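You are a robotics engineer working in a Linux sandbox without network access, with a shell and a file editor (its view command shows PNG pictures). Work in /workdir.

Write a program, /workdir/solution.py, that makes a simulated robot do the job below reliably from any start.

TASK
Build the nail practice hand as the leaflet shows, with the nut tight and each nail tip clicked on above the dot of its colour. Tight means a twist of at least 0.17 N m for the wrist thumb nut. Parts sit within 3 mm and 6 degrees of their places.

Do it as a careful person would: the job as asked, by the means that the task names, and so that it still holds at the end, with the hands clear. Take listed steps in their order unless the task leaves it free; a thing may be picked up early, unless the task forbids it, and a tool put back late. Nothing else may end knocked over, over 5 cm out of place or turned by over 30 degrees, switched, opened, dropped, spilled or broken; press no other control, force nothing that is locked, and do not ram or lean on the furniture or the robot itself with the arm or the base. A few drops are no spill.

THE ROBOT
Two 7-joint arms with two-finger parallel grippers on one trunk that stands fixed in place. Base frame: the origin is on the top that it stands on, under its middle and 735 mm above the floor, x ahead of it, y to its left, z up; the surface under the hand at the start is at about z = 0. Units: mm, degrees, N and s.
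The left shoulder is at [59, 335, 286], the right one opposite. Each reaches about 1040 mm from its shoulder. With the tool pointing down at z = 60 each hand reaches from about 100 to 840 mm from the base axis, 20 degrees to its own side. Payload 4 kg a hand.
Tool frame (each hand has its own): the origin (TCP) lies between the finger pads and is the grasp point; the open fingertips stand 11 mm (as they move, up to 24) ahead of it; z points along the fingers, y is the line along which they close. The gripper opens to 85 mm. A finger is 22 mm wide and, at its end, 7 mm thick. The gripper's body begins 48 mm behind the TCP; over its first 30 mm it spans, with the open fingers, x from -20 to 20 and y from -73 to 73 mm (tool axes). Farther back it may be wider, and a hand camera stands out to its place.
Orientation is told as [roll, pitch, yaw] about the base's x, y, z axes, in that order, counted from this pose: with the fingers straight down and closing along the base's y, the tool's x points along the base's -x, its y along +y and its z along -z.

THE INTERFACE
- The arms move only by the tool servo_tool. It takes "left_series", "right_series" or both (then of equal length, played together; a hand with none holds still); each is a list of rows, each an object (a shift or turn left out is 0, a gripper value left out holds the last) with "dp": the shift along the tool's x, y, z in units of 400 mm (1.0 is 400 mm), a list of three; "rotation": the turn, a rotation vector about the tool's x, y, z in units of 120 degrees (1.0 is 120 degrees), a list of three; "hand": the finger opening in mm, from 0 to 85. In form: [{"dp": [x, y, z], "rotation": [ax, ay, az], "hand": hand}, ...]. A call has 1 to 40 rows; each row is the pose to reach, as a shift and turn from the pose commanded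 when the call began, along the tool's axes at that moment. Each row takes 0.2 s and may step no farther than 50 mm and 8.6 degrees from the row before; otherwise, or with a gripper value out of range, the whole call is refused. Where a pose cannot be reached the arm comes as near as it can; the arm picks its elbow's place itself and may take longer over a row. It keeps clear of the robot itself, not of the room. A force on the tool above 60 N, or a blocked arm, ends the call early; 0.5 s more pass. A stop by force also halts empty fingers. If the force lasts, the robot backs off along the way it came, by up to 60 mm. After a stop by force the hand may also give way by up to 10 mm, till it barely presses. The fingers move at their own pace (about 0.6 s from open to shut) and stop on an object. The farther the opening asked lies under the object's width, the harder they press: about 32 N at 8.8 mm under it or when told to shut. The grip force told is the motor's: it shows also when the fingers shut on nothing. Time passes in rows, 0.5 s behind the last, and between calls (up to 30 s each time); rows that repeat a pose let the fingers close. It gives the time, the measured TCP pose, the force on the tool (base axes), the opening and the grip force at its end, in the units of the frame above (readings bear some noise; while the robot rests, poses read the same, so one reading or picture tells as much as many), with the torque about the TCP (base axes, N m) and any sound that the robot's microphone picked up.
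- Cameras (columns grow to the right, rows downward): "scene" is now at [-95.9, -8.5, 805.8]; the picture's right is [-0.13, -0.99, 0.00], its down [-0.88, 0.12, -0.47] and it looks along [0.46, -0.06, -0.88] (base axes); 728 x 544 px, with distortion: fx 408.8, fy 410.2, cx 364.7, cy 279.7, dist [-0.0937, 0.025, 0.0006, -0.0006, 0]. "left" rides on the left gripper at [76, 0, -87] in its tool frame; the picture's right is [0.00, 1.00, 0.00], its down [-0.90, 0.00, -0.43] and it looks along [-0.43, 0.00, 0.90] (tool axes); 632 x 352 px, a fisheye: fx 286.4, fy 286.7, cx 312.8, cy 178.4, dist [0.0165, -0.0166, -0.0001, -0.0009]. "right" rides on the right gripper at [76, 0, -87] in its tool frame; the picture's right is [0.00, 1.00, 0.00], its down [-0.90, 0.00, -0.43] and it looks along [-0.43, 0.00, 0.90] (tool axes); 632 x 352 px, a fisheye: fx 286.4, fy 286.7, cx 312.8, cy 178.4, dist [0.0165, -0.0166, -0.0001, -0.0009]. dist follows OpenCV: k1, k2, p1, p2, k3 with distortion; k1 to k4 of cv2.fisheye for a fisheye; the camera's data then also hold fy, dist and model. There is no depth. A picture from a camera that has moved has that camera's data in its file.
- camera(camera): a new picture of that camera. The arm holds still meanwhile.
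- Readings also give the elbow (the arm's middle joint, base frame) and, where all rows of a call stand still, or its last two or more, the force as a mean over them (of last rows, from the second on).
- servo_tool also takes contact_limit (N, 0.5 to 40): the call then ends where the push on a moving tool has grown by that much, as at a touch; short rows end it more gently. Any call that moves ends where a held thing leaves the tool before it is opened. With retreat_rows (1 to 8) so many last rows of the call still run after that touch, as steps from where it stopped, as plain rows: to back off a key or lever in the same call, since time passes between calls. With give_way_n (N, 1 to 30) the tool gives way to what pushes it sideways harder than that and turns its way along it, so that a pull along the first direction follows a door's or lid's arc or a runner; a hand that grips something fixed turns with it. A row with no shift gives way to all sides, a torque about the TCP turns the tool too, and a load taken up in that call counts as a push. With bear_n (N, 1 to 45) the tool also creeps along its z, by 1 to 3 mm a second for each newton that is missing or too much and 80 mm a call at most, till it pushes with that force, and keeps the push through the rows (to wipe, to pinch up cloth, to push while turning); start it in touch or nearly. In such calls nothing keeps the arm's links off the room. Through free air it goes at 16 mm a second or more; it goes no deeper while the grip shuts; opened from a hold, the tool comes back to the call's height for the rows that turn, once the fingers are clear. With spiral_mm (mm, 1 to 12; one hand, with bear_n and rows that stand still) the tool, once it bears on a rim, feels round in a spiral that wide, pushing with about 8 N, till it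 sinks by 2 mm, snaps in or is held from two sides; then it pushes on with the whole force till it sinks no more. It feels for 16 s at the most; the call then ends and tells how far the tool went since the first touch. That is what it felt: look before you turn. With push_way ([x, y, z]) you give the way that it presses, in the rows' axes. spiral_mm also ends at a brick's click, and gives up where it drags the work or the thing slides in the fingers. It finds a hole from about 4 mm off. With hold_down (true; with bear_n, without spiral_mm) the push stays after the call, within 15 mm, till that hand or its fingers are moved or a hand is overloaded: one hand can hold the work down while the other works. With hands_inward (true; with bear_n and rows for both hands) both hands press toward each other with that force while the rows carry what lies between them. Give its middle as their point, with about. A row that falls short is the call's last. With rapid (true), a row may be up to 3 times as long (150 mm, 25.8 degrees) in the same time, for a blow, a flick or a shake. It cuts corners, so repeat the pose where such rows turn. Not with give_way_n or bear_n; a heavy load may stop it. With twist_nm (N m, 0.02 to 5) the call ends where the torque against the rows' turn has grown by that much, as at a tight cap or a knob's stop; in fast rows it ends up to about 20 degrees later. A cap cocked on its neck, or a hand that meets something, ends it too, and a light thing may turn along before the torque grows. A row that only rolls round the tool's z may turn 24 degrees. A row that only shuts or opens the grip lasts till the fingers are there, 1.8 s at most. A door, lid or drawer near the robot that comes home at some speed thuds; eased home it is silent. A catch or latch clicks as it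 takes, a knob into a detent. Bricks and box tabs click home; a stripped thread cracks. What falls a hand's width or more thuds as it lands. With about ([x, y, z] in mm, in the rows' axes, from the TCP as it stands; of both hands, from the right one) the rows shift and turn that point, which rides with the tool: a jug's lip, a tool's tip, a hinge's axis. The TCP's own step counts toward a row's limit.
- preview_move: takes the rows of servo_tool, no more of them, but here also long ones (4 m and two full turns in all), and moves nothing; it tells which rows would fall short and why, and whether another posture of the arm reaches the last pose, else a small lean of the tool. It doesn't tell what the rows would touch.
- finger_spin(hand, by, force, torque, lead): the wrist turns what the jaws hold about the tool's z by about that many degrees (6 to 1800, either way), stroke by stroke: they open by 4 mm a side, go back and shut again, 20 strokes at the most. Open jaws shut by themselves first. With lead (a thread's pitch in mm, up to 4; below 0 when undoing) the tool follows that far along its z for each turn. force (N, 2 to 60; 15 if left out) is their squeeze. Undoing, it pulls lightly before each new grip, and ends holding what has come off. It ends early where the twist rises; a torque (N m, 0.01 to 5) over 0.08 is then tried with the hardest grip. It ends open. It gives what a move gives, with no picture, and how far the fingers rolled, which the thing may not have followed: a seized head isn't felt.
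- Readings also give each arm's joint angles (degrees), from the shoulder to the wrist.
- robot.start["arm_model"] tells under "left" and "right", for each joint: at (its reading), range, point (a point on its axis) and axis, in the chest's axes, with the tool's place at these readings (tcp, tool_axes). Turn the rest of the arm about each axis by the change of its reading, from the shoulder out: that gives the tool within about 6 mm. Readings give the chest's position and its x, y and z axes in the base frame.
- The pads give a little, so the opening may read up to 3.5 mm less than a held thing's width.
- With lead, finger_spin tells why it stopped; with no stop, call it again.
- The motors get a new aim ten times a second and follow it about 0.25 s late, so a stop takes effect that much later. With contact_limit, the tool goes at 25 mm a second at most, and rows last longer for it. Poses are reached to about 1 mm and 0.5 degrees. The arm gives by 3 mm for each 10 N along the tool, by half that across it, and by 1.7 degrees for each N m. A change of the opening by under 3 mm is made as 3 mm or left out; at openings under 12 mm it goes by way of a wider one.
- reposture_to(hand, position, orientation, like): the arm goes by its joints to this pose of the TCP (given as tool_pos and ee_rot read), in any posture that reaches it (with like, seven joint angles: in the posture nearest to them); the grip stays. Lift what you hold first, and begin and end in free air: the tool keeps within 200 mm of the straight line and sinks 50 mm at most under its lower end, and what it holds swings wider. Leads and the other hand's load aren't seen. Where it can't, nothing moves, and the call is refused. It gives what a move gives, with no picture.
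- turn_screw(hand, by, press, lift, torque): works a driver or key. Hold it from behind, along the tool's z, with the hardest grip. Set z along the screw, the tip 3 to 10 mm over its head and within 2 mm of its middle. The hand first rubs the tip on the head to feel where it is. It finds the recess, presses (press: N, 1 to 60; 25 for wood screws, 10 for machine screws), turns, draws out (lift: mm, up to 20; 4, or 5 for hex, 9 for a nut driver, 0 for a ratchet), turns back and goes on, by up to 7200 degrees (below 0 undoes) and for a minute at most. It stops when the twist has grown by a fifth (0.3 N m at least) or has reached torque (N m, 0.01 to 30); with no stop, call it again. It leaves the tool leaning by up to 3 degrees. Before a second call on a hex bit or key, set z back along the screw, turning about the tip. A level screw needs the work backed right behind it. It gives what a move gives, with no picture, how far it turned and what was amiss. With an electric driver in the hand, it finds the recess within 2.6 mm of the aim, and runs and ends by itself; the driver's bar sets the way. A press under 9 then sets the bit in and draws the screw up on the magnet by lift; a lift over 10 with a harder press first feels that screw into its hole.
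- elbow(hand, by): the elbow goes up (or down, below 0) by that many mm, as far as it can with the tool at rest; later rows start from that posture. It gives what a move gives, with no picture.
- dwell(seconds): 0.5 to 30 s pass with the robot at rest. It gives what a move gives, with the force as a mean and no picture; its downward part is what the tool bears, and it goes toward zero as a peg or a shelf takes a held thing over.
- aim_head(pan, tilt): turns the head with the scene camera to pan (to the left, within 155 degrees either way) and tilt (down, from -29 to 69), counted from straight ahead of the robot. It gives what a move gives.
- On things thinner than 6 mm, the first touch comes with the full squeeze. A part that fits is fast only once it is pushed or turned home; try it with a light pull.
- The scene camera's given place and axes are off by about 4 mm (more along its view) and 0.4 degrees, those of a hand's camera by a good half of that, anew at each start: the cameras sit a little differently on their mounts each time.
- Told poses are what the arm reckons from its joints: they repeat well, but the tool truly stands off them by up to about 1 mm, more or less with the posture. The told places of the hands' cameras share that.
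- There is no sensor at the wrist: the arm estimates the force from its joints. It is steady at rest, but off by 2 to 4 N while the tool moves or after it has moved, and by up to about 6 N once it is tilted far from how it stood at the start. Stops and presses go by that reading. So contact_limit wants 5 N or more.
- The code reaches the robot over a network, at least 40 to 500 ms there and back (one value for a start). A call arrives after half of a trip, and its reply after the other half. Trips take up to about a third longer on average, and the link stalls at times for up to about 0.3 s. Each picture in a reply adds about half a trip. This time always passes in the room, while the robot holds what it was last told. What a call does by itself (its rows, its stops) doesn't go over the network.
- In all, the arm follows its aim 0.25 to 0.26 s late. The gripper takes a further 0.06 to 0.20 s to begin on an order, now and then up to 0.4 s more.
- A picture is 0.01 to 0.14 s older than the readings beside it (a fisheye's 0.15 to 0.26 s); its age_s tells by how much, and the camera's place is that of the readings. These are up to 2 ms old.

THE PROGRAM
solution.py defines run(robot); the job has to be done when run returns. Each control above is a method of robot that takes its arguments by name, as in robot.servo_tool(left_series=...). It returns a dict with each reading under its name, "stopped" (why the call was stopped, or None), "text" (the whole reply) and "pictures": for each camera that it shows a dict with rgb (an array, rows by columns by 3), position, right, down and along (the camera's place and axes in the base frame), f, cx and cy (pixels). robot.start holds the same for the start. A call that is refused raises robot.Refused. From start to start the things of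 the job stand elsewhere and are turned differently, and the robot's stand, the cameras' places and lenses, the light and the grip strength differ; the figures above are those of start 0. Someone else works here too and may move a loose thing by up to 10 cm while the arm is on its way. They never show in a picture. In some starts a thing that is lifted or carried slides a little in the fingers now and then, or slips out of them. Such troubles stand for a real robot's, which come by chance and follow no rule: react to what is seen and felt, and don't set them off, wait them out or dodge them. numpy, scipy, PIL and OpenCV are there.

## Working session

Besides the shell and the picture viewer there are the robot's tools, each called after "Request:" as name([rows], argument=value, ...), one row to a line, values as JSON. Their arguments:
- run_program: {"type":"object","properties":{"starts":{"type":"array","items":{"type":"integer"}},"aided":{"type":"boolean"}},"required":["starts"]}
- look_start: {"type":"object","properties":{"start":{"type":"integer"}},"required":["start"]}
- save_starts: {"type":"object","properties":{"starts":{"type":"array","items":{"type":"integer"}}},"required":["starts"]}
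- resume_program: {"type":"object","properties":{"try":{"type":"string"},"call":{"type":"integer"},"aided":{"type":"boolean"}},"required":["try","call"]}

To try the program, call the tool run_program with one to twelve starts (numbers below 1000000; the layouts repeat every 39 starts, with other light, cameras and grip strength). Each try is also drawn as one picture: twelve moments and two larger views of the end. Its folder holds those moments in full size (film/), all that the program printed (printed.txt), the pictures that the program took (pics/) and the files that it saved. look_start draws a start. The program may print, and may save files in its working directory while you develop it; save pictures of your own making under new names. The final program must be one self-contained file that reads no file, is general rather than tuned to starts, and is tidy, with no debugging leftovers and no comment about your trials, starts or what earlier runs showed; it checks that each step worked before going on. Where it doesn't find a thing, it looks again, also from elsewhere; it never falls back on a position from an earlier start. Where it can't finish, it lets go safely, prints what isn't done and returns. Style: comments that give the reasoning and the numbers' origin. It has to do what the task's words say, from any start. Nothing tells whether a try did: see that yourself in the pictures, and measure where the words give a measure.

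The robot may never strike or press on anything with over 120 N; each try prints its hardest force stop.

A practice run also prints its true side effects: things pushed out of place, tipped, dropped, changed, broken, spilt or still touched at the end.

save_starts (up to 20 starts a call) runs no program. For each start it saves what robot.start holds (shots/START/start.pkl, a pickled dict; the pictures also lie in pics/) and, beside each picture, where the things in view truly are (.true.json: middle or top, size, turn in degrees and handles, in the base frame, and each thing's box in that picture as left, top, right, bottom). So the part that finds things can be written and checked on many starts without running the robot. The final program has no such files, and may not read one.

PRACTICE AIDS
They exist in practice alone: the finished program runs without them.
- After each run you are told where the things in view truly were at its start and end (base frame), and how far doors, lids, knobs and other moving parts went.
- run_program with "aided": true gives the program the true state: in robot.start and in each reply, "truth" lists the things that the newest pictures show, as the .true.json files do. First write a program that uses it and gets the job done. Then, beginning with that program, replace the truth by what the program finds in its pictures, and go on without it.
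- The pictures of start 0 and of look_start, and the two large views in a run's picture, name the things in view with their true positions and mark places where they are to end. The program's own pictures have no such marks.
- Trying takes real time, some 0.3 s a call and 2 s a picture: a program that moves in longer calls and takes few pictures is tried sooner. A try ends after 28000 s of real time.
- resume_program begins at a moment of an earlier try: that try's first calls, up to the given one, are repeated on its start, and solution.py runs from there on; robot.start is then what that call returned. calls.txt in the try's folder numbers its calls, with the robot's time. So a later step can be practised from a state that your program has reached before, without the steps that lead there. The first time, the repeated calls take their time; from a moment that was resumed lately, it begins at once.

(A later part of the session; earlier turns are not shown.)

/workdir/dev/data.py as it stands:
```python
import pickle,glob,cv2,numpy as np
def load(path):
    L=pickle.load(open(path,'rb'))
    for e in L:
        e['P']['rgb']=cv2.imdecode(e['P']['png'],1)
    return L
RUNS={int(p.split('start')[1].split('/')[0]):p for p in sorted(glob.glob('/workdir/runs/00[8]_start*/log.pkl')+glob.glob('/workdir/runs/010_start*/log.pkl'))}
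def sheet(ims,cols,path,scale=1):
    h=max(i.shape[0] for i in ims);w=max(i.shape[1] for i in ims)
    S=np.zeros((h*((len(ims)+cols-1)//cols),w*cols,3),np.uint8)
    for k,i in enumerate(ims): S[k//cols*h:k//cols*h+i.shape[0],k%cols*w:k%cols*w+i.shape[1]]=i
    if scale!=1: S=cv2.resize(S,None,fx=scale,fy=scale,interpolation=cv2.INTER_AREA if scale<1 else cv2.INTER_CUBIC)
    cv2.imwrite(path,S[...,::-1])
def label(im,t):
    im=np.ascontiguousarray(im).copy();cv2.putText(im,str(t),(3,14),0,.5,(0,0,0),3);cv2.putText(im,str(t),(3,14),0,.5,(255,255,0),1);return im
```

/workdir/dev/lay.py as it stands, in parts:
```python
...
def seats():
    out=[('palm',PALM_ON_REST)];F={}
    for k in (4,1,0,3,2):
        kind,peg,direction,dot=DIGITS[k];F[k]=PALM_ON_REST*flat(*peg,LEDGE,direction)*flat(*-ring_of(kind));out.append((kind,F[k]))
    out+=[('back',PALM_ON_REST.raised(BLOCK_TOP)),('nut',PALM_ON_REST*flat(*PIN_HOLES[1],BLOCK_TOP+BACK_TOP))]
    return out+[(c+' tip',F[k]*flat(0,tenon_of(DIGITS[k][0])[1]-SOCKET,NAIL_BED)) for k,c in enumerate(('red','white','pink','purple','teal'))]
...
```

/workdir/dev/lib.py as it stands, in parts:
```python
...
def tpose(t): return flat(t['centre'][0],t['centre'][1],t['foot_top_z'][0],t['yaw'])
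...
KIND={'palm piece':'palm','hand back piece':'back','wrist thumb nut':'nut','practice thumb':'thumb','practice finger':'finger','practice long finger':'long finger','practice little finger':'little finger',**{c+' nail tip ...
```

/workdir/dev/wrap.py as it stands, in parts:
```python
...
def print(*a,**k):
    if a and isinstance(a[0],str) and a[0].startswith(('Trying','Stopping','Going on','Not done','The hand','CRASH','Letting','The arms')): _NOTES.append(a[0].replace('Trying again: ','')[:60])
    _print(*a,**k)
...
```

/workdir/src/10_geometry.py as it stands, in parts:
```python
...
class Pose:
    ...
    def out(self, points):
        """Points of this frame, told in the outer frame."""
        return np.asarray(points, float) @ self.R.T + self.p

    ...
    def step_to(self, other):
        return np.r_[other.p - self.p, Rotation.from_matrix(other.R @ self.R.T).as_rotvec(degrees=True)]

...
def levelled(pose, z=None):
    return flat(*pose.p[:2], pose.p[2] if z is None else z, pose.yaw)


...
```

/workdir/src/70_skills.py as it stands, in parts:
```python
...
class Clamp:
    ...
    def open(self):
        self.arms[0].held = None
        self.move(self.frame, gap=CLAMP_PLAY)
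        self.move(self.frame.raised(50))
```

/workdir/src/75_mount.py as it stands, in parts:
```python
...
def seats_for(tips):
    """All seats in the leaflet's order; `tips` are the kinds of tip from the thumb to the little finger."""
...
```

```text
                                                                                                                                                                                                                                                                                                                                                                                                                                                                                                                                                                                                                                                                                                                                                                                                                                                                                                                                                                                                                                                                                                                                                                                                                                                                                                                                                                                                                                                                                                                                                                                                                                                                                                                                                                                                                                                                                                                                                                                                                                                                                                                                                                                                                                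                                                                                                                                                       .
the white tip finds no tenon, and may be the wrong way round | the teal tip has slipped out of the jaws. | The hand is built, its nut tight and all tips clicked on.
calls 1034 real 3621 cpu 652 t 2255.8

start 56: the program ran to its end; ended at 1482 s after 626 calls; force stops 0; side effects: none; picture: runs/037_start56/film.png
truly, at the start (base frame, mm): practice hand rest middle [541.0, 38.0, 31.0], turned -177.0 degrees; palm piece middle [786.0, 18.0, 16.0], turned 156.0 degrees; practice thumb middle [223.0, -50.0, 12.0], turned 178.0 degrees; practice finger middle [491.0, -145.0, 8.0], turned 88.0 degrees; practice long finger middle [271.0, -68.0, 12.0], turned 178.0 degrees; practice finger middle [173.0, -57.0, 12.0], turned 178.0 degrees; practice little finger middle [321.0, -56.0, 12.0], turned 178.0 degrees; hand back piece middle [902.0, -60.0, 10.0], turned 119.0 degrees; red nail tip middle [301.0, 62.0, 8.0], turned 161.0 degrees; white nail tip middle [369.0, 29.0, 8.0], turned -172.0 degrees; pink nail tip middle [100.0, 35.0, 4.0], turned 35.0 degrees; purple nail tip middle [339.0, 70.0, 8.0], turned 83.0 degrees; teal nail tip middle [244.0, 35.0, 8.0], turned -11.0 degrees; wrist thumb nut middle [911.0, 76.0, 11.0], turned 51.0 degrees; practice hand leaflet middle [538.0, -306.0, 133.0], turned -176.0 degrees; finger parts tray middle [272.0, -35.0, 5.0], turned 178.0 degrees
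truly, at the end (base frame, mm): practice hand rest middle [541.0, 38.0, 31.0], turned -178.0 degrees; palm piece middle [554.0, -8.0, 26.0], turned -177.0 degrees; practice thumb middle [494.0, 4.0, 34.0], turned -122.0 degrees; practice finger middle [512.0, 68.0, 34.0], turned -157.0 degrees; practice long finger middle [541.0, 83.0, 34.0], turned -172.0 degrees; practice finger middle [573.0, 73.0, 34.0], turned 172.0 degrees; practice little finger middle [603.0, 58.0, 34.0], turned 156.0 degrees; hand back piece middle [555.0, -8.0, 44.0], turned -177.0 degrees; red nail tip middle [470.0, 18.0, 41.0], turned -122.0 degrees; white nail tip middle [497.0, 101.0, 41.0], turned -158.0 degrees; pink nail tip middle [535.0, 126.0, 41.0], turned -172.0 degrees; purple nail tip middle [578.0, 109.0, 41.0], turned 174.0 degrees; teal nail tip middle [615.0, 85.0, 41.0], turned 155.0 degrees; wrist thumb nut middle [561.0, -41.0, 57.0], turned -131.0 degrees; day cream jar middle [370.0, -590.0, 217.0], turned -180.0 degrees; payment card middle [490.0, -550.0, 185.0], turned 90.0 degrees
truly, parts that move: card reader enter key slides from 0 (shut) to 2 (open) mm: -0 at the start, -0 to -0 on the way, -0 at the end; card reader cancel key slides from 0 (shut) to 2 (open) mm: -0 at the start, -0 to -0 on the way, -0 at the end; card reader five key slides from 0 (shut) to 2 (open) mm: -0 at the start, -0 to -0 on the way, -0 at the end
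                                                                                                                                                                                                                                                                                                                                                                                                                                                                                                                                                                                                                                                                                                                                                                                                                                                                                                                                                                                                                                                                                                                                                                                                                                                                                                                                                                                                                                                                                                                                                                                                                                                                                                                                                                                                                                                                                                                                                                                                                                                                                                                                                                                                                                                                                                                                                                                                                                                                                                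   .
The hand is built, its nut tight and all tips clicked on.
calls 627 real 2474 cpu 197 t 1481.5

start 58: the program ran to its end; ended at 1560 s after 724 calls; force stops 0; side effects: none; picture: runs/037_start58/film.png
truly, at the start (base frame, mm): practice hand rest middle [430.0, 205.0, 31.0], turned 175.0 degrees; palm piece middle [432.0, 444.0, 16.0], turned -86.0 degrees; practice thumb middle [409.0, -122.0, 12.0], turned -180.0 degrees; practice finger middle [454.0, 10.0, 12.0], turned -27.0 degrees; practice long finger middle [483.0, -114.0, 12.0], turned -174.0 degrees; practice finger middle [411.0, -183.0, 12.0], turned -90.0 degrees; practice little finger middle [366.0, -41.0, 12.0], turned 112.0 degrees; hand back piece middle [422.0, 574.0, 10.0], turned -86.0 degrees; red nail tip middle [277.0, -65.0, 8.0], turned -3.0 degrees; white nail tip middle [319.0, -197.0, 8.0], turned 145.0 degrees; pink nail tip middle [313.0, 32.0, 8.0], turned 39.0 degrees; purple nail tip middle [205.0, 38.0, 4.0], turned -23.0 degrees; teal nail tip middle [305.0, -151.0, 8.0], turned 75.0 degrees; wrist thumb nut middle [148.0, 524.0, 7.0], turned -10.0 degrees; practice hand leaflet middle [654.0, 194.0, 133.0], turned -90.0 degrees; finger parts tray middle [385.0, -85.0, 5.0], turned -90.0 degrees
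truly, at the end (base frame, mm): practice hand rest middle [430.0, 205.0, 31.0], turned 175.0 degrees; palm piece middle [437.0, 157.0, 26.0], turned 176.0 degrees; practice thumb middle [378.0, 176.0, 34.0], turned -129.0 degrees; practice finger middle [405.0, 238.0, 34.0], turned -166.0 degrees; practice long finger middle [436.0, 248.0, 34.0], turned 180.0 degrees; practice finger middle [467.0, 235.0, 34.0], turned 165.0 degrees; practice little finger middle [494.0, 217.0, 34.0], turned 148.0 degrees; hand back piece middle [438.0, 157.0, 44.0], turned 175.0 degrees; red nail tip middle [356.0, 194.0, 41.0], turned -129.0 degrees; white nail tip middle [396.0, 273.0, 41.0], turned -166.0 degrees; pink nail tip middle [436.0, 291.0, 41.0], turned -179.0 degrees; purple nail tip middle [476.0, 270.0, 41.0], turned 168.0 degrees; teal nail tip middle [510.0, 242.0, 41.0], turned 149.0 degrees; wrist thumb nut middle [439.0, 124.0, 57.0], turned 150.0 degrees; palm parts tray middle [396.0, 508.0, 5.0], turned -86.0 degrees
                                                                                                                                                                                                                                                                                                                                                                                                                                                                                                                                                                                                                                                                                                                                                                                                                                                                                                                                                                                                                                                                                                                                                                                                                                                                                                                                                                                                           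                                                                                                                                                                                                                                                                                                                                                                                                                                                                                                                                                                                                                                                                                                                                                                                                                                                                                                                                                                                                                                            .
the teal tip has slipped out of the jaws. | The hand is built, its nut tight and all tips clicked on.
calls 725 real 2514 cpu 203 t 1560.2

start 59: the program ran to its end; ended at 1149 s after 569 calls; force stops 0; side effects: none; picture: runs/037_start59/film.png
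truly, at the start (base frame, mm): practice hand rest middle [343.0, 200.0, 31.0], turned -79.0 degrees; palm piece middle [397.0, 431.0, 16.0], turned -92.0 degrees; practice thumb middle [396.0, -140.0, 12.0], turned -89.0 degrees; practice finger middle [518.0, 142.0, 8.0], turned -168.0 degrees; practice long finger middle [411.0, -91.0, 12.0], turned -89.0 degrees; practice finger middle [406.0, -189.0, 12.0], turned -89.0 degrees; practice little finger middle [397.0, -42.0, 12.0], turned -89.0 degrees; hand back piece middle [403.0, 561.0, 10.0], turned -92.0 degrees; red nail tip middle [282.0, -26.0, 8.0], turned -132.0 degrees; white nail tip middle [285.0, -79.0, 8.0], turned -65.0 degrees; pink nail tip middle [305.0, 25.0, 8.0], turned 85.0 degrees; purple nail tip middle [312.0, -156.0, 8.0], turned -39.0 degrees; teal nail tip middle [165.0, -199.0, 4.0], turned 53.0 degrees; wrist thumb nut middle [307.0, 622.0, 11.0], turned -104.0 degrees; practice hand leaflet middle [669.0, 217.0, 133.0], turned -90.0 degrees; finger parts tray middle [378.0, -91.0, 5.0], turned -89.0 degrees
truly, at the end (base frame, mm): practice hand rest middle [343.0, 201.0, 31.0], turned -79.0 degrees; palm piece middle [386.0, 221.0, 26.0], turned -80.0 degrees; practice thumb middle [383.0, 159.0, 34.0], turned -22.0 degrees; practice finger middle [317.0, 167.0, 34.0], turned -56.0 degrees; practice long finger middle [299.0, 195.0, 34.0], turned -73.0 degrees; practice finger middle [303.0, 228.0, 34.0], turned -88.0 degrees; practice little finger middle [313.0, 259.0, 34.0], turned -104.0 degrees; hand back piece middle [386.0, 221.0, 44.0], turned -79.0 degrees; red nail tip middle [373.0, 133.0, 41.0], turned -25.0 degrees; white nail tip middle [287.0, 147.0, 41.0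], turned -57.0 degrees; pink nail tip middle [257.0, 182.0, 41.0], turned -73.0 degrees; purple nail tip middle [267.0, 227.0, 41.0], turned -87.0 degrees; teal nail tip middle [285.0, 266.0, 41.0], turned -104.0 degrees; wrist thumb nut middle [418.0, 232.0, 57.0], turned 165.0 degrees; palm parts tray middle [368.0, 499.0, 5.0], turned -92.0 degrees
                                                                                                                                                                                                                                                                                                                                                                                                                                                                                                                                                                                                                                                                                                                                                                                                                                                                                                                                                                                                                                                                                                                                                                                                                                                                                                                                                                                                                                                                                                                                                                                                                                                                                                                                                                                                                                                                                                                                                                                                                                                                                                                             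                                                                                                                                                                                                                                                                                                                                                                      .
The hand is built, its nut tight and all tips clicked on.
calls 570 real 2112 cpu 176 t 1148.9

start 60: the program ran to its end; ended at 1501 s after 641 calls; force stops 0; side effects: practice hand does not stay where it was left; picture: runs/037_start60/film.png
truly, at the start (base frame, mm): practice hand rest middle [392.0, 203.0, 31.0], turned -173.0 degrees; palm piece middle [380.0, 434.0, 16.0], turned 101.0 degrees; practice thumb middle [402.0, -134.0, 12.0], turned -90.0 degrees; practice finger middle [411.0, 13.0, 12.0], turned -90.0 degrees; practice long finger middle [418.0, -85.0, 12.0], turned -90.0 degrees; practice finger middle [490.0, -245.0, 8.0], turned -73.0 degrees; practice little finger middle [464.0, -34.0, 12.0], turned -68.0 degrees; hand back piece middle [366.0, 576.0, 10.0], turned 75.0 degrees; red nail tip middle [315.0, -36.0, 8.0], turned -90.0 degrees; white nail tip middle [292.0, -168.0, 8.0], turned 95.0 degrees; pink nail tip middle [298.0, -83.0, 8.0], turned -74.0 degrees; purple nail tip middle [237.0, -197.0, 4.0], turned -135.0 degrees; teal nail tip middle [125.0, -204.0, 4.0], turned 19.0 degrees; wrist thumb nut middle [167.0, 436.0, 7.0], turned 79.0 degrees; finger parts tray middle [385.0, -85.0, 5.0], turned -90.0 degrees; practice hand leaflet middle [668.0, 234.0, 133.0], turned -90.0 degrees
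truly, at the end (base frame, mm): practice hand rest middle [392.0, 202.0, 31.0], turned -173.0 degrees; palm piece middle [409.0, 158.0, 26.0], turned -174.0 degrees; practice thumb middle [347.0, 165.0, 34.0], turned -118.0 degrees; practice finger middle [425.0, 239.0, 35.0], turned -179.0 degrees; practice long finger middle [389.0, 247.0, 34.0], turned -168.0 degrees; practice finger middle [361.0, 231.0, 34.0], turned -153.0 degrees; practice little finger middle [452.0, 227.0, 34.0], turned 161.0 degrees; hand back piece middle [408.0, 157.0, 44.0], turned -173.0 degrees; red nail tip middle [323.0, 178.0, 41.0], turned -117.0 degrees; white nail tip middle [345.0, 264.0, 41.0], turned -153.0 degrees; pink nail tip middle [380.0, 290.0, 41.0], turned -167.0 degrees; purple nail tip middle [425.0, 275.0, 42.0], turned 177.0 degrees; teal nail tip middle [462.0, 255.0, 41.0], turned 160.0 degrees; wrist thumb nut middle [417.0, 125.0, 57.0], turned -113.0 degrees; palm parts tray middle [400.0, 490.0, 5.0], turned -90.0 degrees
                                                                                                                                                                                                                                                                                                                                                                                                                                                                                                                                                                                                                                                                                                                                                                                                                                                                                                                                                                                                                                                                                                                                                                                                                                                                                                                                                                                                     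                                                                                                                                                                                                                                                                                                                                                                                                                                                                                                                                                                                                                                                                                                                                                                                                                                                                                                                                  .
the left arm finds no way to [  61. -241.   67.]. | the left arm finds no way to [  61. -241.   67.]. | the left arm finds no way to [  61. -241.   67.]. | The hand is built, its nut tight and all tips clicked on.
calls 642 real 2833 cpu 491 t 1501.2

start 62: the program ran to its end; ended at 2187 s after 1047 calls; force stops 0; side effects: none; picture: runs/037_start62/film.png
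truly, at the start (base frame, mm): practice hand rest middle [552.0, 22.0, 31.0], turned 179.0 degrees; palm piece middle [781.0, -18.0, 16.0], turned 163.0 degrees; practice thumb middle [216.0, -52.0, 12.0], turned -180.0 degrees; practice finger middle [363.0, -61.0, 12.0], turned -180.0 degrees; practice long finger middle [265.0, -68.0, 12.0], turned -180.0 degrees; practice finger middle [158.0, -90.0, 12.0], turned 163.0 degrees; practice little finger middle [403.0, 113.0, 8.0], turned 27.0 degrees; hand back piece middle [922.0, -81.0, 10.0], turned -13.0 degrees; red nail tip middle [270.0, 53.0, 8.0], turned -30.0 degrees; white nail tip middle [118.0, 91.0, 4.0], turned -87.0 degrees; pink nail tip middle [160.0, 64.0, 8.0], turned 122.0 degrees; purple nail tip middle [149.0, 131.0, 4.0], turned -139.0 degrees; teal nail tip middle [355.0, 35.0, 8.0], turned 132.0 degrees; wrist thumb nut middle [840.0, 70.0, 11.0], turned -17.0 degrees; practice hand leaflet middle [566.0, -296.0, 133.0], turned 176.0 degrees; finger parts tray middle [265.0, -35.0, 5.0], turned -180.0 degrees
truly, at the end (base frame, mm): practice hand rest middle [575.0, -68.0, 31.0], turned 172.0 degrees; palm piece middle [580.0, -116.0, 26.0], turned 171.0 degrees; practice thumb middle [523.0, -93.0, 34.0], turned -132.0 degrees; practice finger middle [614.0, -39.0, 34.0], turned 163.0 degrees; practice long finger middle [583.0, -25.0, 34.0], turned 179.0 degrees; practice finger middle [547.0, -36.0, 34.0], turned -176.0 degrees; practice little finger middle [641.0, -59.0, 34.0], turned 146.0 degrees; hand back piece middle [580.0, -116.0, 44.0], turned 171.0 degrees; red nail tip middle [503.0, -75.0, 41.0], turned -132.0 degrees; white nail tip middle [544.0, 1.0, 41.0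], turned -168.0 degrees; pink nail tip middle [584.0, 19.0, 41.0], turned 179.0 degrees; purple nail tip middle [625.0, -4.0, 41.0], turned 163.0 degrees; teal nail tip middle [657.0, -35.0, 41.0], turned 146.0 degrees; wrist thumb nut middle [580.0, -150.0, 57.0], turned 160.0 degrees; day cream jar middle [370.0, -590.0, 217.0], turned -180.0 degrees; payment card middle [490.0, -550.0, 185.0], turned 90.0 degrees
truly, parts that move: card reader enter key slides from 0 (shut) to 2 (open) mm: -0 at the start, -0 to -0 on the way, -0 at the end; card reader cancel key slides from 0 (shut) to 2 (open) mm: -0 at the start, -0 to -0 on the way, -0 at the end; card reader five key slides from 0 (shut) to 2 (open) mm: -0 at the start, -0 to -0 on the way, -0 at the end
                                                                                                                                                                                                                                                                                                                                                                                                                                                                                                                                                                                                                                                                                                                                                                                                                                                                                                                                                                                                                                                                                                                                                                                                                                                                                                                                                                                                                                                                                                                                                                                                                                                                                    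                                                                                                                                                                                                                                                                                                                                                                                                                                                                                                                                                                              .
the back is not seen on its seat. | the nut is not seen on its seat. | the nut is not tight: the twist at the wrist rose to the tor | the white tip has slipped out of the jaws. | the white tip has slipped out of the jaws. | The hand is built, its nut tight and all tips clicked on.
calls 1048 real 3172 cpu 326 t 2186.5
```

```bash
cd /workdir/dev && export OMP_NUM_THREADS=1 OPENBLAS_NUM_THREADS=1 && ls; cat > verdict.py <<'E'
# history of each built part's true error against its seat (in the rest's frame): prints where it is over the limits
from lib import *
def errors(truth,seats):
    T=[t for t in truth if t['name']=='practice hand rest']
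    if not T: return {}
    rest=levelled(tpose(T[0]),0);out={}
    for k,s in enumerate(seats):
        c=[t for t in truth if KIND.get(t['name'])==s.kind]
        if not c: continue
        want=rest*s.pose
        t=min(c,key=lambda t:np.linalg.norm(np.array(t['centre'][:2])-want.p[:2]))
        d=want.step_to(tpose(t))
        if np.linalg.norm(d[:2])<25: out[k]=np.r_[want.R[:2,:2].T@d[:2],d[2],0 if s.kind=='nut' else d[5]]
    return out
TIPORDER=['red tip','white tip','pink tip','purple tip','teal tip']
if __name__=='__main__':
  for pat in sys.argv[1:]:
    for d in sorted(glob.glob('/workdir/runs/'+pat)):
        if not os.path.exists(d+'/log.pkl'): continue
        L=pickle.load(open(d+'/log.pkl','rb'));seats=seats_for(TIPORDER);last={}
        for i,(n,k,r) in enumerate(L):
            if r.get('truth') and r.get('pictures'): last.update(errors(r['truth'],seats))
        bad={f'{k}:{seats[k].kind}':e.round(1).tolist() for k,e in last.items() if np.linalg.norm(e[:3])>2.2 or abs(e[3])>4.5 or e[2]>0.9}
        print(os.path.basename(d),len(last),bad)
E
python3 verdict.py '03[167]_*'
```

```text
_a.py
_b.py
_j.py
_v.py
_w.py
_x.py
_y.py
_z.py
avg.py
ba.py
ba2.py
cal.py
collect.py
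data.py
drops.py
dump.py
ed.py
elbowstat.py
geo.py
handset.py
handstat.py
helpers.py
kin.py
lay.py
leaf.py
lib.py
lib0.py
lib1.py
m1.py
m2.py
m3.py
m4.py
m5.py
restv.py
resume.py
resume2.py
sf2.py
sf3.py
sf4.py
sf5.py
sf6.py
shapefit.py
sheet.py
sitstat.py
slips.py
t_fall.py
t_fallplan.py
t_find.py
t_hand.py
t_how.py
t_plan.py
t_route.py
t_scene.py
t_socket.py
t_survey.py
t_tip.py
th.sh
tiperr.py
tips.py
tipset.py
turns.py
twist.py
undef.py
v1.py
v2.py
v3.py
wrap.py
x1.py
x2.py
x3.py
xbase.py
031_start1 12 {}
031_start15 13 {}
031_start21 13 {}
031_start22 13 {'2:finger': [0.7, 2.4, 0.0, 1.1], '8:red tip': [2.0, 1.4, 0.5, 0.1]}
031_start23 13 {}
031_start24 1 {}
031_start5 13 {'2:finger': [4.9, 1.2, 0.0, -9.9]}
036_start39 13 {}
036_start41 13 {'9:white tip': [2.4, -0.2, 0.5, 0.1], '12:teal tip': [2.0, -0.9, 0.5, 1.1]}
036_start43 13 {}
036_start45 13 {}
036_start47 13 {'10:pink tip': [-2.4, 0.5, 0.5, -2.9], '12:teal tip': [-2.4, -0.1, 0.5, -1.9]}
036_start49 13 {'1:little finger': [-0.4, -12.0, 0.0, 0.1], '12:teal tip': [0.3, -4.1, 1.5, -179.9]}
036_start51 11 {}
036_start52 13 {}
036_start53 13 {'1:little finger': [2.5, 3.0, 0.0, -3.9], '12:teal tip': [1.1, 2.5, 0.5, -0.9]}
036_start55 13 {}
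036_start57 13 {}
036_start81 13 {'3:thumb': [2.4, 0.6, 0.0, 0.1], '10:pink tip': [2.1, 0.5, 0.5, 1.1]}
037_start40 13 {}
037_start42 13 {'9:white tip': [2.4, 1.0, 0.5, 3.1], '10:pink tip': [2.1, 0.5, 0.5, 0.1]}
037_start44 13 {}
037_start46 13 {'1:little finger': [3.1, 3.3, 1.0, -2.9], '12:teal tip': [1.5, 2.2, 0.5, -0.9]}
037_start48 13 {}
037_start50 13 {'2:finger': [-0.0, 2.5, 0.0, 1.1], '11:purple tip': [-1.6, 2.1, 0.5, -0.9]}
037_start54 13 {'2:finger': [-1.1, -2.1, 0.0, 8.1], '8:red tip': [1.8, 1.4, 0.5, 2.1], '9:white tip': [3.8, -1.7, 1.5, 3.1], '10:pink tip': [2.4, 1.1, 0.5, 2.1]}
037_start56 13 {}
037_start58 13 {'4:finger': [-0.8, 2.1, 0.0, -0.9], '5:long finger': [-0.5, 2.2, 0.0, -0.9], '10:pink tip': [-1.1, 2.2, 0.5, 0.1], '11:purple tip': [-1.0, 1.9, 0.5, 2.1]}
037_start59 13 {}
037_start60 13 {'4:finger': [-2.9, 2.0, 0.0, 3.1], '9:white tip': [-2.1, -0.6, 0.5, -0.9], '11:purple tip': [-2.6, 2.0, 0.5, -0.9]}
037_start62 13 {'2:finger': [5.6, 2.8, 0.0, -8.9]}
```

```bash
cd /workdir/dev && export OMP_NUM_THREADS=1 OPENBLAS_NUM_THREADS=1 && cat > hist.py <<'E'
from verdict import *
for a in sys.argv[1:]:
    run,k=a.split(':');k=int(k)
    L=pickle.load(open(f'/workdir/runs/{run}/log.pkl','rb'));seats=seats_for(TIPORDER);prev=None;pi=None
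    marks=[(int(l.split()[-1]),l[3:].rsplit(' ',1)[0]) for l in open(f'/workdir/runs/{run}/printed.txt') if l.startswith('== ')]
    print(run,seats[k].kind,marks)
    for i,(n,kw,r) in enumerate(L):
        if r.get('truth') and r.get('pictures'):
            e=errors(r['truth'],seats).get(k)
            if e is None: continue
            if prev is None or np.linalg.norm(e[:3]-prev[:3])>1.6 or abs(e[3]-prev[3])>2.1: print('  ',pi,'->',i,e.round(1));prev=e
            pi=i
E
python3 hist.py 031_start5:2 036_start53:1 037_start46:1 037_start54:2 037_start60:4 037_start62:2 036_start49:1
```

```text
031_start5 finger [(43, 'palm'), (106, 'little finger'), (134, 'finger'), (157, 'thumb'), (185, 'finger'), (216, 'long finger'), (238, 'back'), (315, 'nut'), (381, 'red tip'), (434, 'white tip'), (484, 'pink tip'), (516, 'purple tip'), (547, 'teal tip')]
   None -> 151 [ 0.8 -0.1 43.   0.1]
   151 -> 156 [-0.5  1.7  0.   0.1]
   472 -> 483 [ 4.9  1.2  0.  -9.9]
036_start53 little finger [(44, 'palm'), (102, 'little finger'), (130, 'finger'), (153, 'thumb'), (177, 'finger'), (200, 'long finger'), (222, 'back'), (284, 'nut'), (357, 'red tip'), (406, 'white tip'), (459, 'pink tip'), (490, 'purple tip'), (607, 'teal tip')]
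   None -> 124 [ 0.3  1.4 44.   0.1]
   124 -> 129 [0.6 0.4 0.  0.1]
   624 -> 637 [ 2.5  3.   0.  -3.9]
037_start46 little finger [(44, 'palm'), (99, 'little finger'), (126, 'finger'), (150, 'thumb'), (178, 'finger'), (206, 'long finger'), (231, 'back'), (312, 'nut'), (351, 'red tip'), (384, 'white tip'), (419, 'pink tip'), (448, 'purple tip'), (482, 'teal tip')]
   None -> 120 [ 0.4 -0.3 43.   0.1]
   120 -> 125 [-0.1  0.5  0.   0.1]
   522 -> 532 [ 3.1  3.3  1.  -2.9]
037_start54 finger [(53, 'palm'), (320, 'little finger'), (352, 'finger'), (377, 'thumb'), (401, 'finger'), (423, 'long finger'), (447, 'back'), (560, 'nut'), (610, 'red tip'), (640, 'white tip'), (801, 'pink tip'), (836, 'purple tip'), (889, 'teal tip')]
   None -> 371 [ 0.1  0.8 44.   0.1]
   371 -> 376 [0.2 1.8 0.  0.1]
   783 -> 800 [-1.1 -2.1  0.   6.1]
037_start60 finger [(50, 'palm'), (119, 'little finger'), (142, 'finger'), (170, 'thumb'), (193, 'finger'), (221, 'long finger'), (254, 'back'), (315, 'nut'), (378, 'red tip'), (408, 'white tip'), (439, 'pink tip'), (471, 'purple tip'), (503, 'teal tip')]
   None -> 215 [-0.8  1.1 42.   0.1]
   215 -> 220 [-0.8  1.1  0.   0.1]
   370 -> 377 [-0.1 -0.4  0.   1.1]
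   491 -> 502 [-2.9  2.   0.   2.1]
037_start62 finger [(72, 'palm'), (127, 'little finger'), (153, 'finger'), (181, 'thumb'), (203, 'finger'), (226, 'long finger'), (250, 'back'), (459, 'nut'), (560, 'red tip'), (590, 'white tip'), (927, 'pink tip'), (979, 'purple tip'), (1011, 'teal tip')]
   None -> 175 [-0.6 -0.8 43.  -0.9]
   175 -> 180 [-0.1  1.2  0.   0.1]
   894 -> 909 [ 5.3  1.8  0.  -9.9]
036_start49 little finger [(45, 'palm'), (138, 'little finger'), (166, 'finger'), (195, 'thumb'), (223, 'finger'), (252, 'long finger'), (274, 'back'), (374, 'nut'), (435, 'red tip'), (466, 'white tip'), (503, 'pink tip'), (559, 'purple tip'), (592, 'teal tip')]
   None -> 160 [ 1.3  0.1 42.   0.1]
   160 -> 165 [-0.9  0.1  0.   0.1]
   632 -> 643 [-5.8 -8.  -1.  19.1]
   994 -> 1016 [-4.5 -6.2  0.  12.1]
   1105 -> 1141 [-3.5 -8.   0.  10.1]
   1214 -> 1233 [ -0.4 -12.    0.    0.1]
```

```bash
cd /workdir && cat src/25_parts.py | sed -n 1,170p
```

```text
# --------------------------------------------------------------------------
# The kit, as measured in calibrated pictures. Each frame has its origin under the part's middle;
# fingers and nail tips point along -y.
# --------------------------------------------------------------------------
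SKIN, HOLE, WHITE = (1.07, -0.43, -0.43), (-0.3, -0.1, 0.0), (-0.4, 0.0, 0.7)
DARK, GREEN = (-0.1, -0.3, -0.1), (-0.6, 1.0, -0.4)

HAND_OUTLINE = np.array([
    (21.8, 52.9), (9.8, 59.0), (-14.1, 59.1), (-21.9, 57.3), (-29.8, 50.5), (-34.0, 41.8), (-38.6, 28.6),
    (-46.0, 0.1), (-48.4, -24.8), (-48.3, -40.7), (-44.7, -46.5), (-40.0, -49.8), (-20.1, -55.8), (6.9, -59.2),
    (29.9, -54.5), (36.1, -48.3), (43.3, -28.3), (49.8, -2.0), (47.9, 9.0), (39.2, 26.6), (29.4, 42.5)])
BLOCK_OUTLINE = np.vstack([HAND_OUTLINE[:8], [(-48.6, -25.8), (26.9, -25.8), (26.9, 46.6)]])
PIN_HOLES = np.array([(-8.2, -6.8), (-4.2, 33.1)])  # in palm and back alike; the second takes the stud
LEDGE, BLOCK_TOP, BACK_TOP = 12.0, 24.0, 12.0  # the fingers lie on the palm's ledge, the back on its block
PEG_TOP, RING_TOP, NAIL_BED, TENON_TOP, FINGER_AXIS = 23.5, 10.0, 10.5, 12.0, 8.0
RING_FROM_END, TENON_FROM_END, SOCKET = 8.2, 12.6, 4.0  # the socket lies off the tip's middle, to its blunt end

FINGER_SIZES = {"thumb": (71.0, 21.7), "finger": (89.1, 17.6), "long finger": (103.1, 17.8),
                "little finger": (75.0, 15.4)}
# From the thumb to the little finger: kind, peg on the palm, direction, dot on the rest.
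DIGITS = [("thumb", (38.7, 0.1), 55.9, (85.7, 6.8)), ("finger", (26.7, -44.9), 20.9, (46.7, -81.4)),
          ("long finger", (5.7, -48.9), 5.9, (4.6, -104.7)), ("finger", (-16.3, -45.9), -9.1, (-42.1, -87.1)),
          ("little finger", (-38.3, -38.8), -26.1, (-83.0, -59.6))]
# Middle and spread of each colour's hue under all sorts of light; white has none.
HUES = {"red": (1.5, 7.5), "pink": (329.0, 25.0), "purple": (279.0, 25.0), "teal": (176.0, 20.0)}
TIPS = [f"{colour} tip" for colour in (*HUES, "white")]
LARGE = ["palm", "back"]
KIT = ["palm", *(kind for kind, *_ in DIGITS), "back", "nut", *TIPS]

REST_SIZE, REST_TOP, GUIDE_TOP, STUD_TOP = (196.0, 232.0), 14.0, 47.0, 62.0
PALM_ON_REST = flat(-11.7, 46.5, REST_TOP)
TRAY_SIZE, TRAY_FLOOR, TRAY_RIM = (280.0, 240.0), 4.0, 9.0

# The leaflet stands like an easel. Its print, in brightness 0 to 9, in squares of 20 mm from the top down:
LEAFLET_PRINT = """777777777777777999998 899757998778998799987 998999999999999999897 832369766897677986787
                   511268555785557866667 643487656887669866688 899978888999999988888 899757999999999856558
                   999999888996555525328 985799676673324635328 777887555875438622217 877778887999999622337"""
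LEAFLET_FOOT, LEAFLET_SLOPE, LEAFLET_TOP = -96.0, 0.64, 265.0


def ring_of(kind):
    return np.array([0.0, FINGER_SIZES[kind][0] / 2 - RING_FROM_END, 0.0])


def tenon_of(kind):
    return np.array([0.0, TENON_FROM_END - FINGER_SIZES[kind][0] / 2, 0.0])


def rolled(pose, angle):
    """A finger's or tip's pose after rolling about a line along it."""
    return pose * Pose(FINGER_AXIS * UP, turn_y(angle)) * flat(0, 0, -FINGER_AXIS)


def finger_shape(kind):
    length, width = FINGER_SIZES[kind]
    ring, tenon, end = ring_of(kind)[1], tenon_of(kind)[1], -length / 2

    def section(y, breadth, height):
        return [(side * across * breadth / 2, y, up * height) for side in (1, -1)
                for across, up in ((0.87, 0.0), (1.0, 0.57), (0.68, 0.85), (0.25, 1.0))]

    knuckles = ring - 12.5 - 0.15 * length, ring + 14.2 - 0.56 * length
    return [Solid(prism(circle(0, ring, 0, 9.2), 0, RING_TOP), SKIN),
            Solid(section(ring - 6, 12.3 + 0.16 * width, 10.3) + section(knuckles[0], width, 16.3)
                  + section(knuckles[1], 0.98 * width, 16.5) + section(end + 18, 0.91 * width, 11.3), SKIN),
            Solid(section(end + 18, 0.91 * width, 11.0) + section(end + 7, 0.86 * width, NAIL_BED)
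                  + section(end + 2, 0.7 * width, 9.0) + section(end, 0.43 * width, 6.5), SKIN),
            *(Solid(circle(0, ring, z, 3.3), HOLE, 2.0) for z in (0, RING_TOP)),
            Solid(prism(oblong(0, tenon, 5.1, 8.1), TENON_TOP - 0.5, TENON_TOP), WHITE, 2.0)]


def tip_shape(tint):
    """An egg, blunt toward the knuckle, with upright sides under a dome."""
    half = [(1.3, 12.2), (3.4, 11.5), (5.2, 9.65), (6.6, 6.1), (7.1, 1.0), (6.55, -4.05), (5.3, -8.1),
            (3.85, -10.65), (1.65, -12.2)]
    return [Solid([(side * x * across, y * along, z) for x, y in half for side in (1, -1) for across, along, z in
                   ((0.98, 0.98, 0.0), (1.0, 1.0, 4.8), (0.8, 0.88, 6.6), (0.3, 0.5, 8.0))], tint)]


def rest_shape():
    solids = [Solid(prism(oblong(0, 0, *REST_SIZE, 16), 0, REST_TOP), DARK, 0.5)]
    solids += [Solid(circle(*dot, REST_TOP, 5.0), OWN, 2.0) for *_, dot in DIGITS]
    for kind, _, direction, dot in DIGITS:  # a cradle with two cheeks lies 21 mm short of each dot
        cradle = prism(oblong(0, 21, FINGER_SIZES[kind][1] + 7, 14), REST_TOP, REST_TOP + LEDGE + 6)
        solids.append(Solid(flat(*dot, 0, direction).out(cradle)))
    return solids + [Solid(PALM_ON_REST.out(prism(circle(*hole, 0, 3.0, 8), 0, top - REST_TOP)))
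                     for hole, top in zip(PIN_HOLES, (GUIDE_TOP, STUD_TOP))]


def rim_shape():
    width, length = TRAY_SIZE
    bars = [oblong(side * (width / 2 - 2.5), 0, 5, length - 12) for side in (1, -1)]
    bars += [oblong(0, side * (length / 2 - 2.5), width - 12, 5) for side in (1, -1)]
    bars += [circle(a * (width / 2 - 8), b * (length / 2 - 8), 0, 6, 8) for a in (1, -1) for b in (1, -1)]
    return [Solid(prism(bar, 0, TRAY_RIM)) for bar in bars]


SHAPES = {
    "rest": rest_shape(),
    "rim": rim_shape(),
    "robot": [*(Solid(prism(circle(60, y, 0, 62, 12), 0, 330)) for y in (-330, 330)),  # the arms' posts and the mast
              Solid(prism(circle(0, 0, 0, 55, 12), 0, 62)), Solid(prism(oblong(10, 0, 140, 56), 60, 114))],
    **{kind: [Solid(prism(oblong(0, 0, *TRAY_SIZE, 12), 0, TRAY_RIM), tint)]
       for kind, tint in (("green tray", GREEN), ("grey tray", DARK))},
    "leaflet": [Solid([(x, y, z) for x in (-210, 210) for y, z in (
        (LEAFLET_FOOT, 0), (LEAFLET_FOOT + LEAFLET_SLOPE * LEAFLET_TOP, LEAFLET_TOP), (100, LEAFLET_TOP), (100, 0))])],
    "palm": [Solid(prism(HAND_OUTLINE, 0, LEDGE), SKIN), Solid(prism(BLOCK_OUTLINE, 0, BLOCK_TOP), SKIN),
             *(Solid(circle(*hole, BLOCK_TOP, 3.3), HOLE, 2.0) for hole in PIN_HOLES),
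             *(Solid(np.vstack([prism(circle(*peg, 0, 2.85, 12), LEDGE, PEG_TOP - 1.5),
                                circle(*peg, PEG_TOP, 1.9, 12)]), WHITE) for _, peg, *_ in DIGITS)],
    "back": [Solid(prism(HAND_OUTLINE, 0, BACK_TOP), SKIN),
             *(Solid(circle(*hole, BACK_TOP, 3.3), HOLE, 2.0) for hole in PIN_HOLES)],
    "stud": [Solid(np.vstack([circle(0, 0, 0, 3.5), circle(0, 0, 12.0, 2.6)]), HOLE)],  # where it stands out of the back
    "nut": [Solid(prism(circle(0, 0, 0, 12.2), 0, 14.0), DARK), Solid(circle(0, 0, 14.0, 3.15), HOLE, 2.0)],
    **{kind: finger_shape(kind) for kind in FINGER_SIZES},
    **{kind: tip_shape(ANY if kind == "white tip" else OWN) for kind in TIPS},
}


@dataclass(eq=False)
class Part:
    kind: str
    pose: Pose  # in the base frame; of a held part in the tool's
    score: float = 1.0  # how well it matched when it was last seen
    either_way: bool = True  # a nail tip's ends are nearly alike, so a closer look may turn it round
    askew: bool = False  # it has fallen, and doesn't lie flat on the ground as the kit's parts do
    roll: float = 0.0  # of a fallen finger or tip about its long axis; the pose leaves this out
    on_dome: bool = False  # a tip that lies upside down, which doesn't change its outline

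    @property
    def overturned(self):
        return self.on_dome or abs(self.roll) > 45

    @property
    def on_side(self):
        return 45 < abs(self.roll) < 135

    def lie_askew(self, pose):
        self.askew, self.roll = True, 0.0
        if self.kind in (*FINGER_SIZES, *TIPS):
            self.roll = np.degrees(np.arctan2(-pose.R[2, 0], pose.R[2, 2]))
        self.pose = rolled(pose, -self.roll)


@dataclass(eq=False)
class Seat:
    """A part's place on the hand."""
    kind: str
    pose: Pose  # in the rest's frame
    base: "Seat"  # the part that carries it; None for the rest's own pins
    focus: np.ndarray  # the points that have to be in sight for fitting it, in the part's frame
    depth: float  # how far pin or peg enter it
    fast: bool = False  # the part is on, and tight or clicked if it has to be


@functools.cache
def points_of(kind):
    return np.vstack([solid.points for solid in SHAPES[kind]])


@functools.cache
def footprint(kind):
    """Points round a part's outline, at a height that meets the rims and all other parts."""
    corners = points_of(kind)[:, :2]
    corners = corners[ConvexHull(corners).vertices]
    rim = np.vstack([np.linspace(a, b, int(np.linalg.norm(b - a) / 7) + 1, endpoint=False)
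                     for a, b in zip(corners, np.roll(corners, -1, 0))])
    return np.c_[rim, np.full(len(rim), 4.5)]
```

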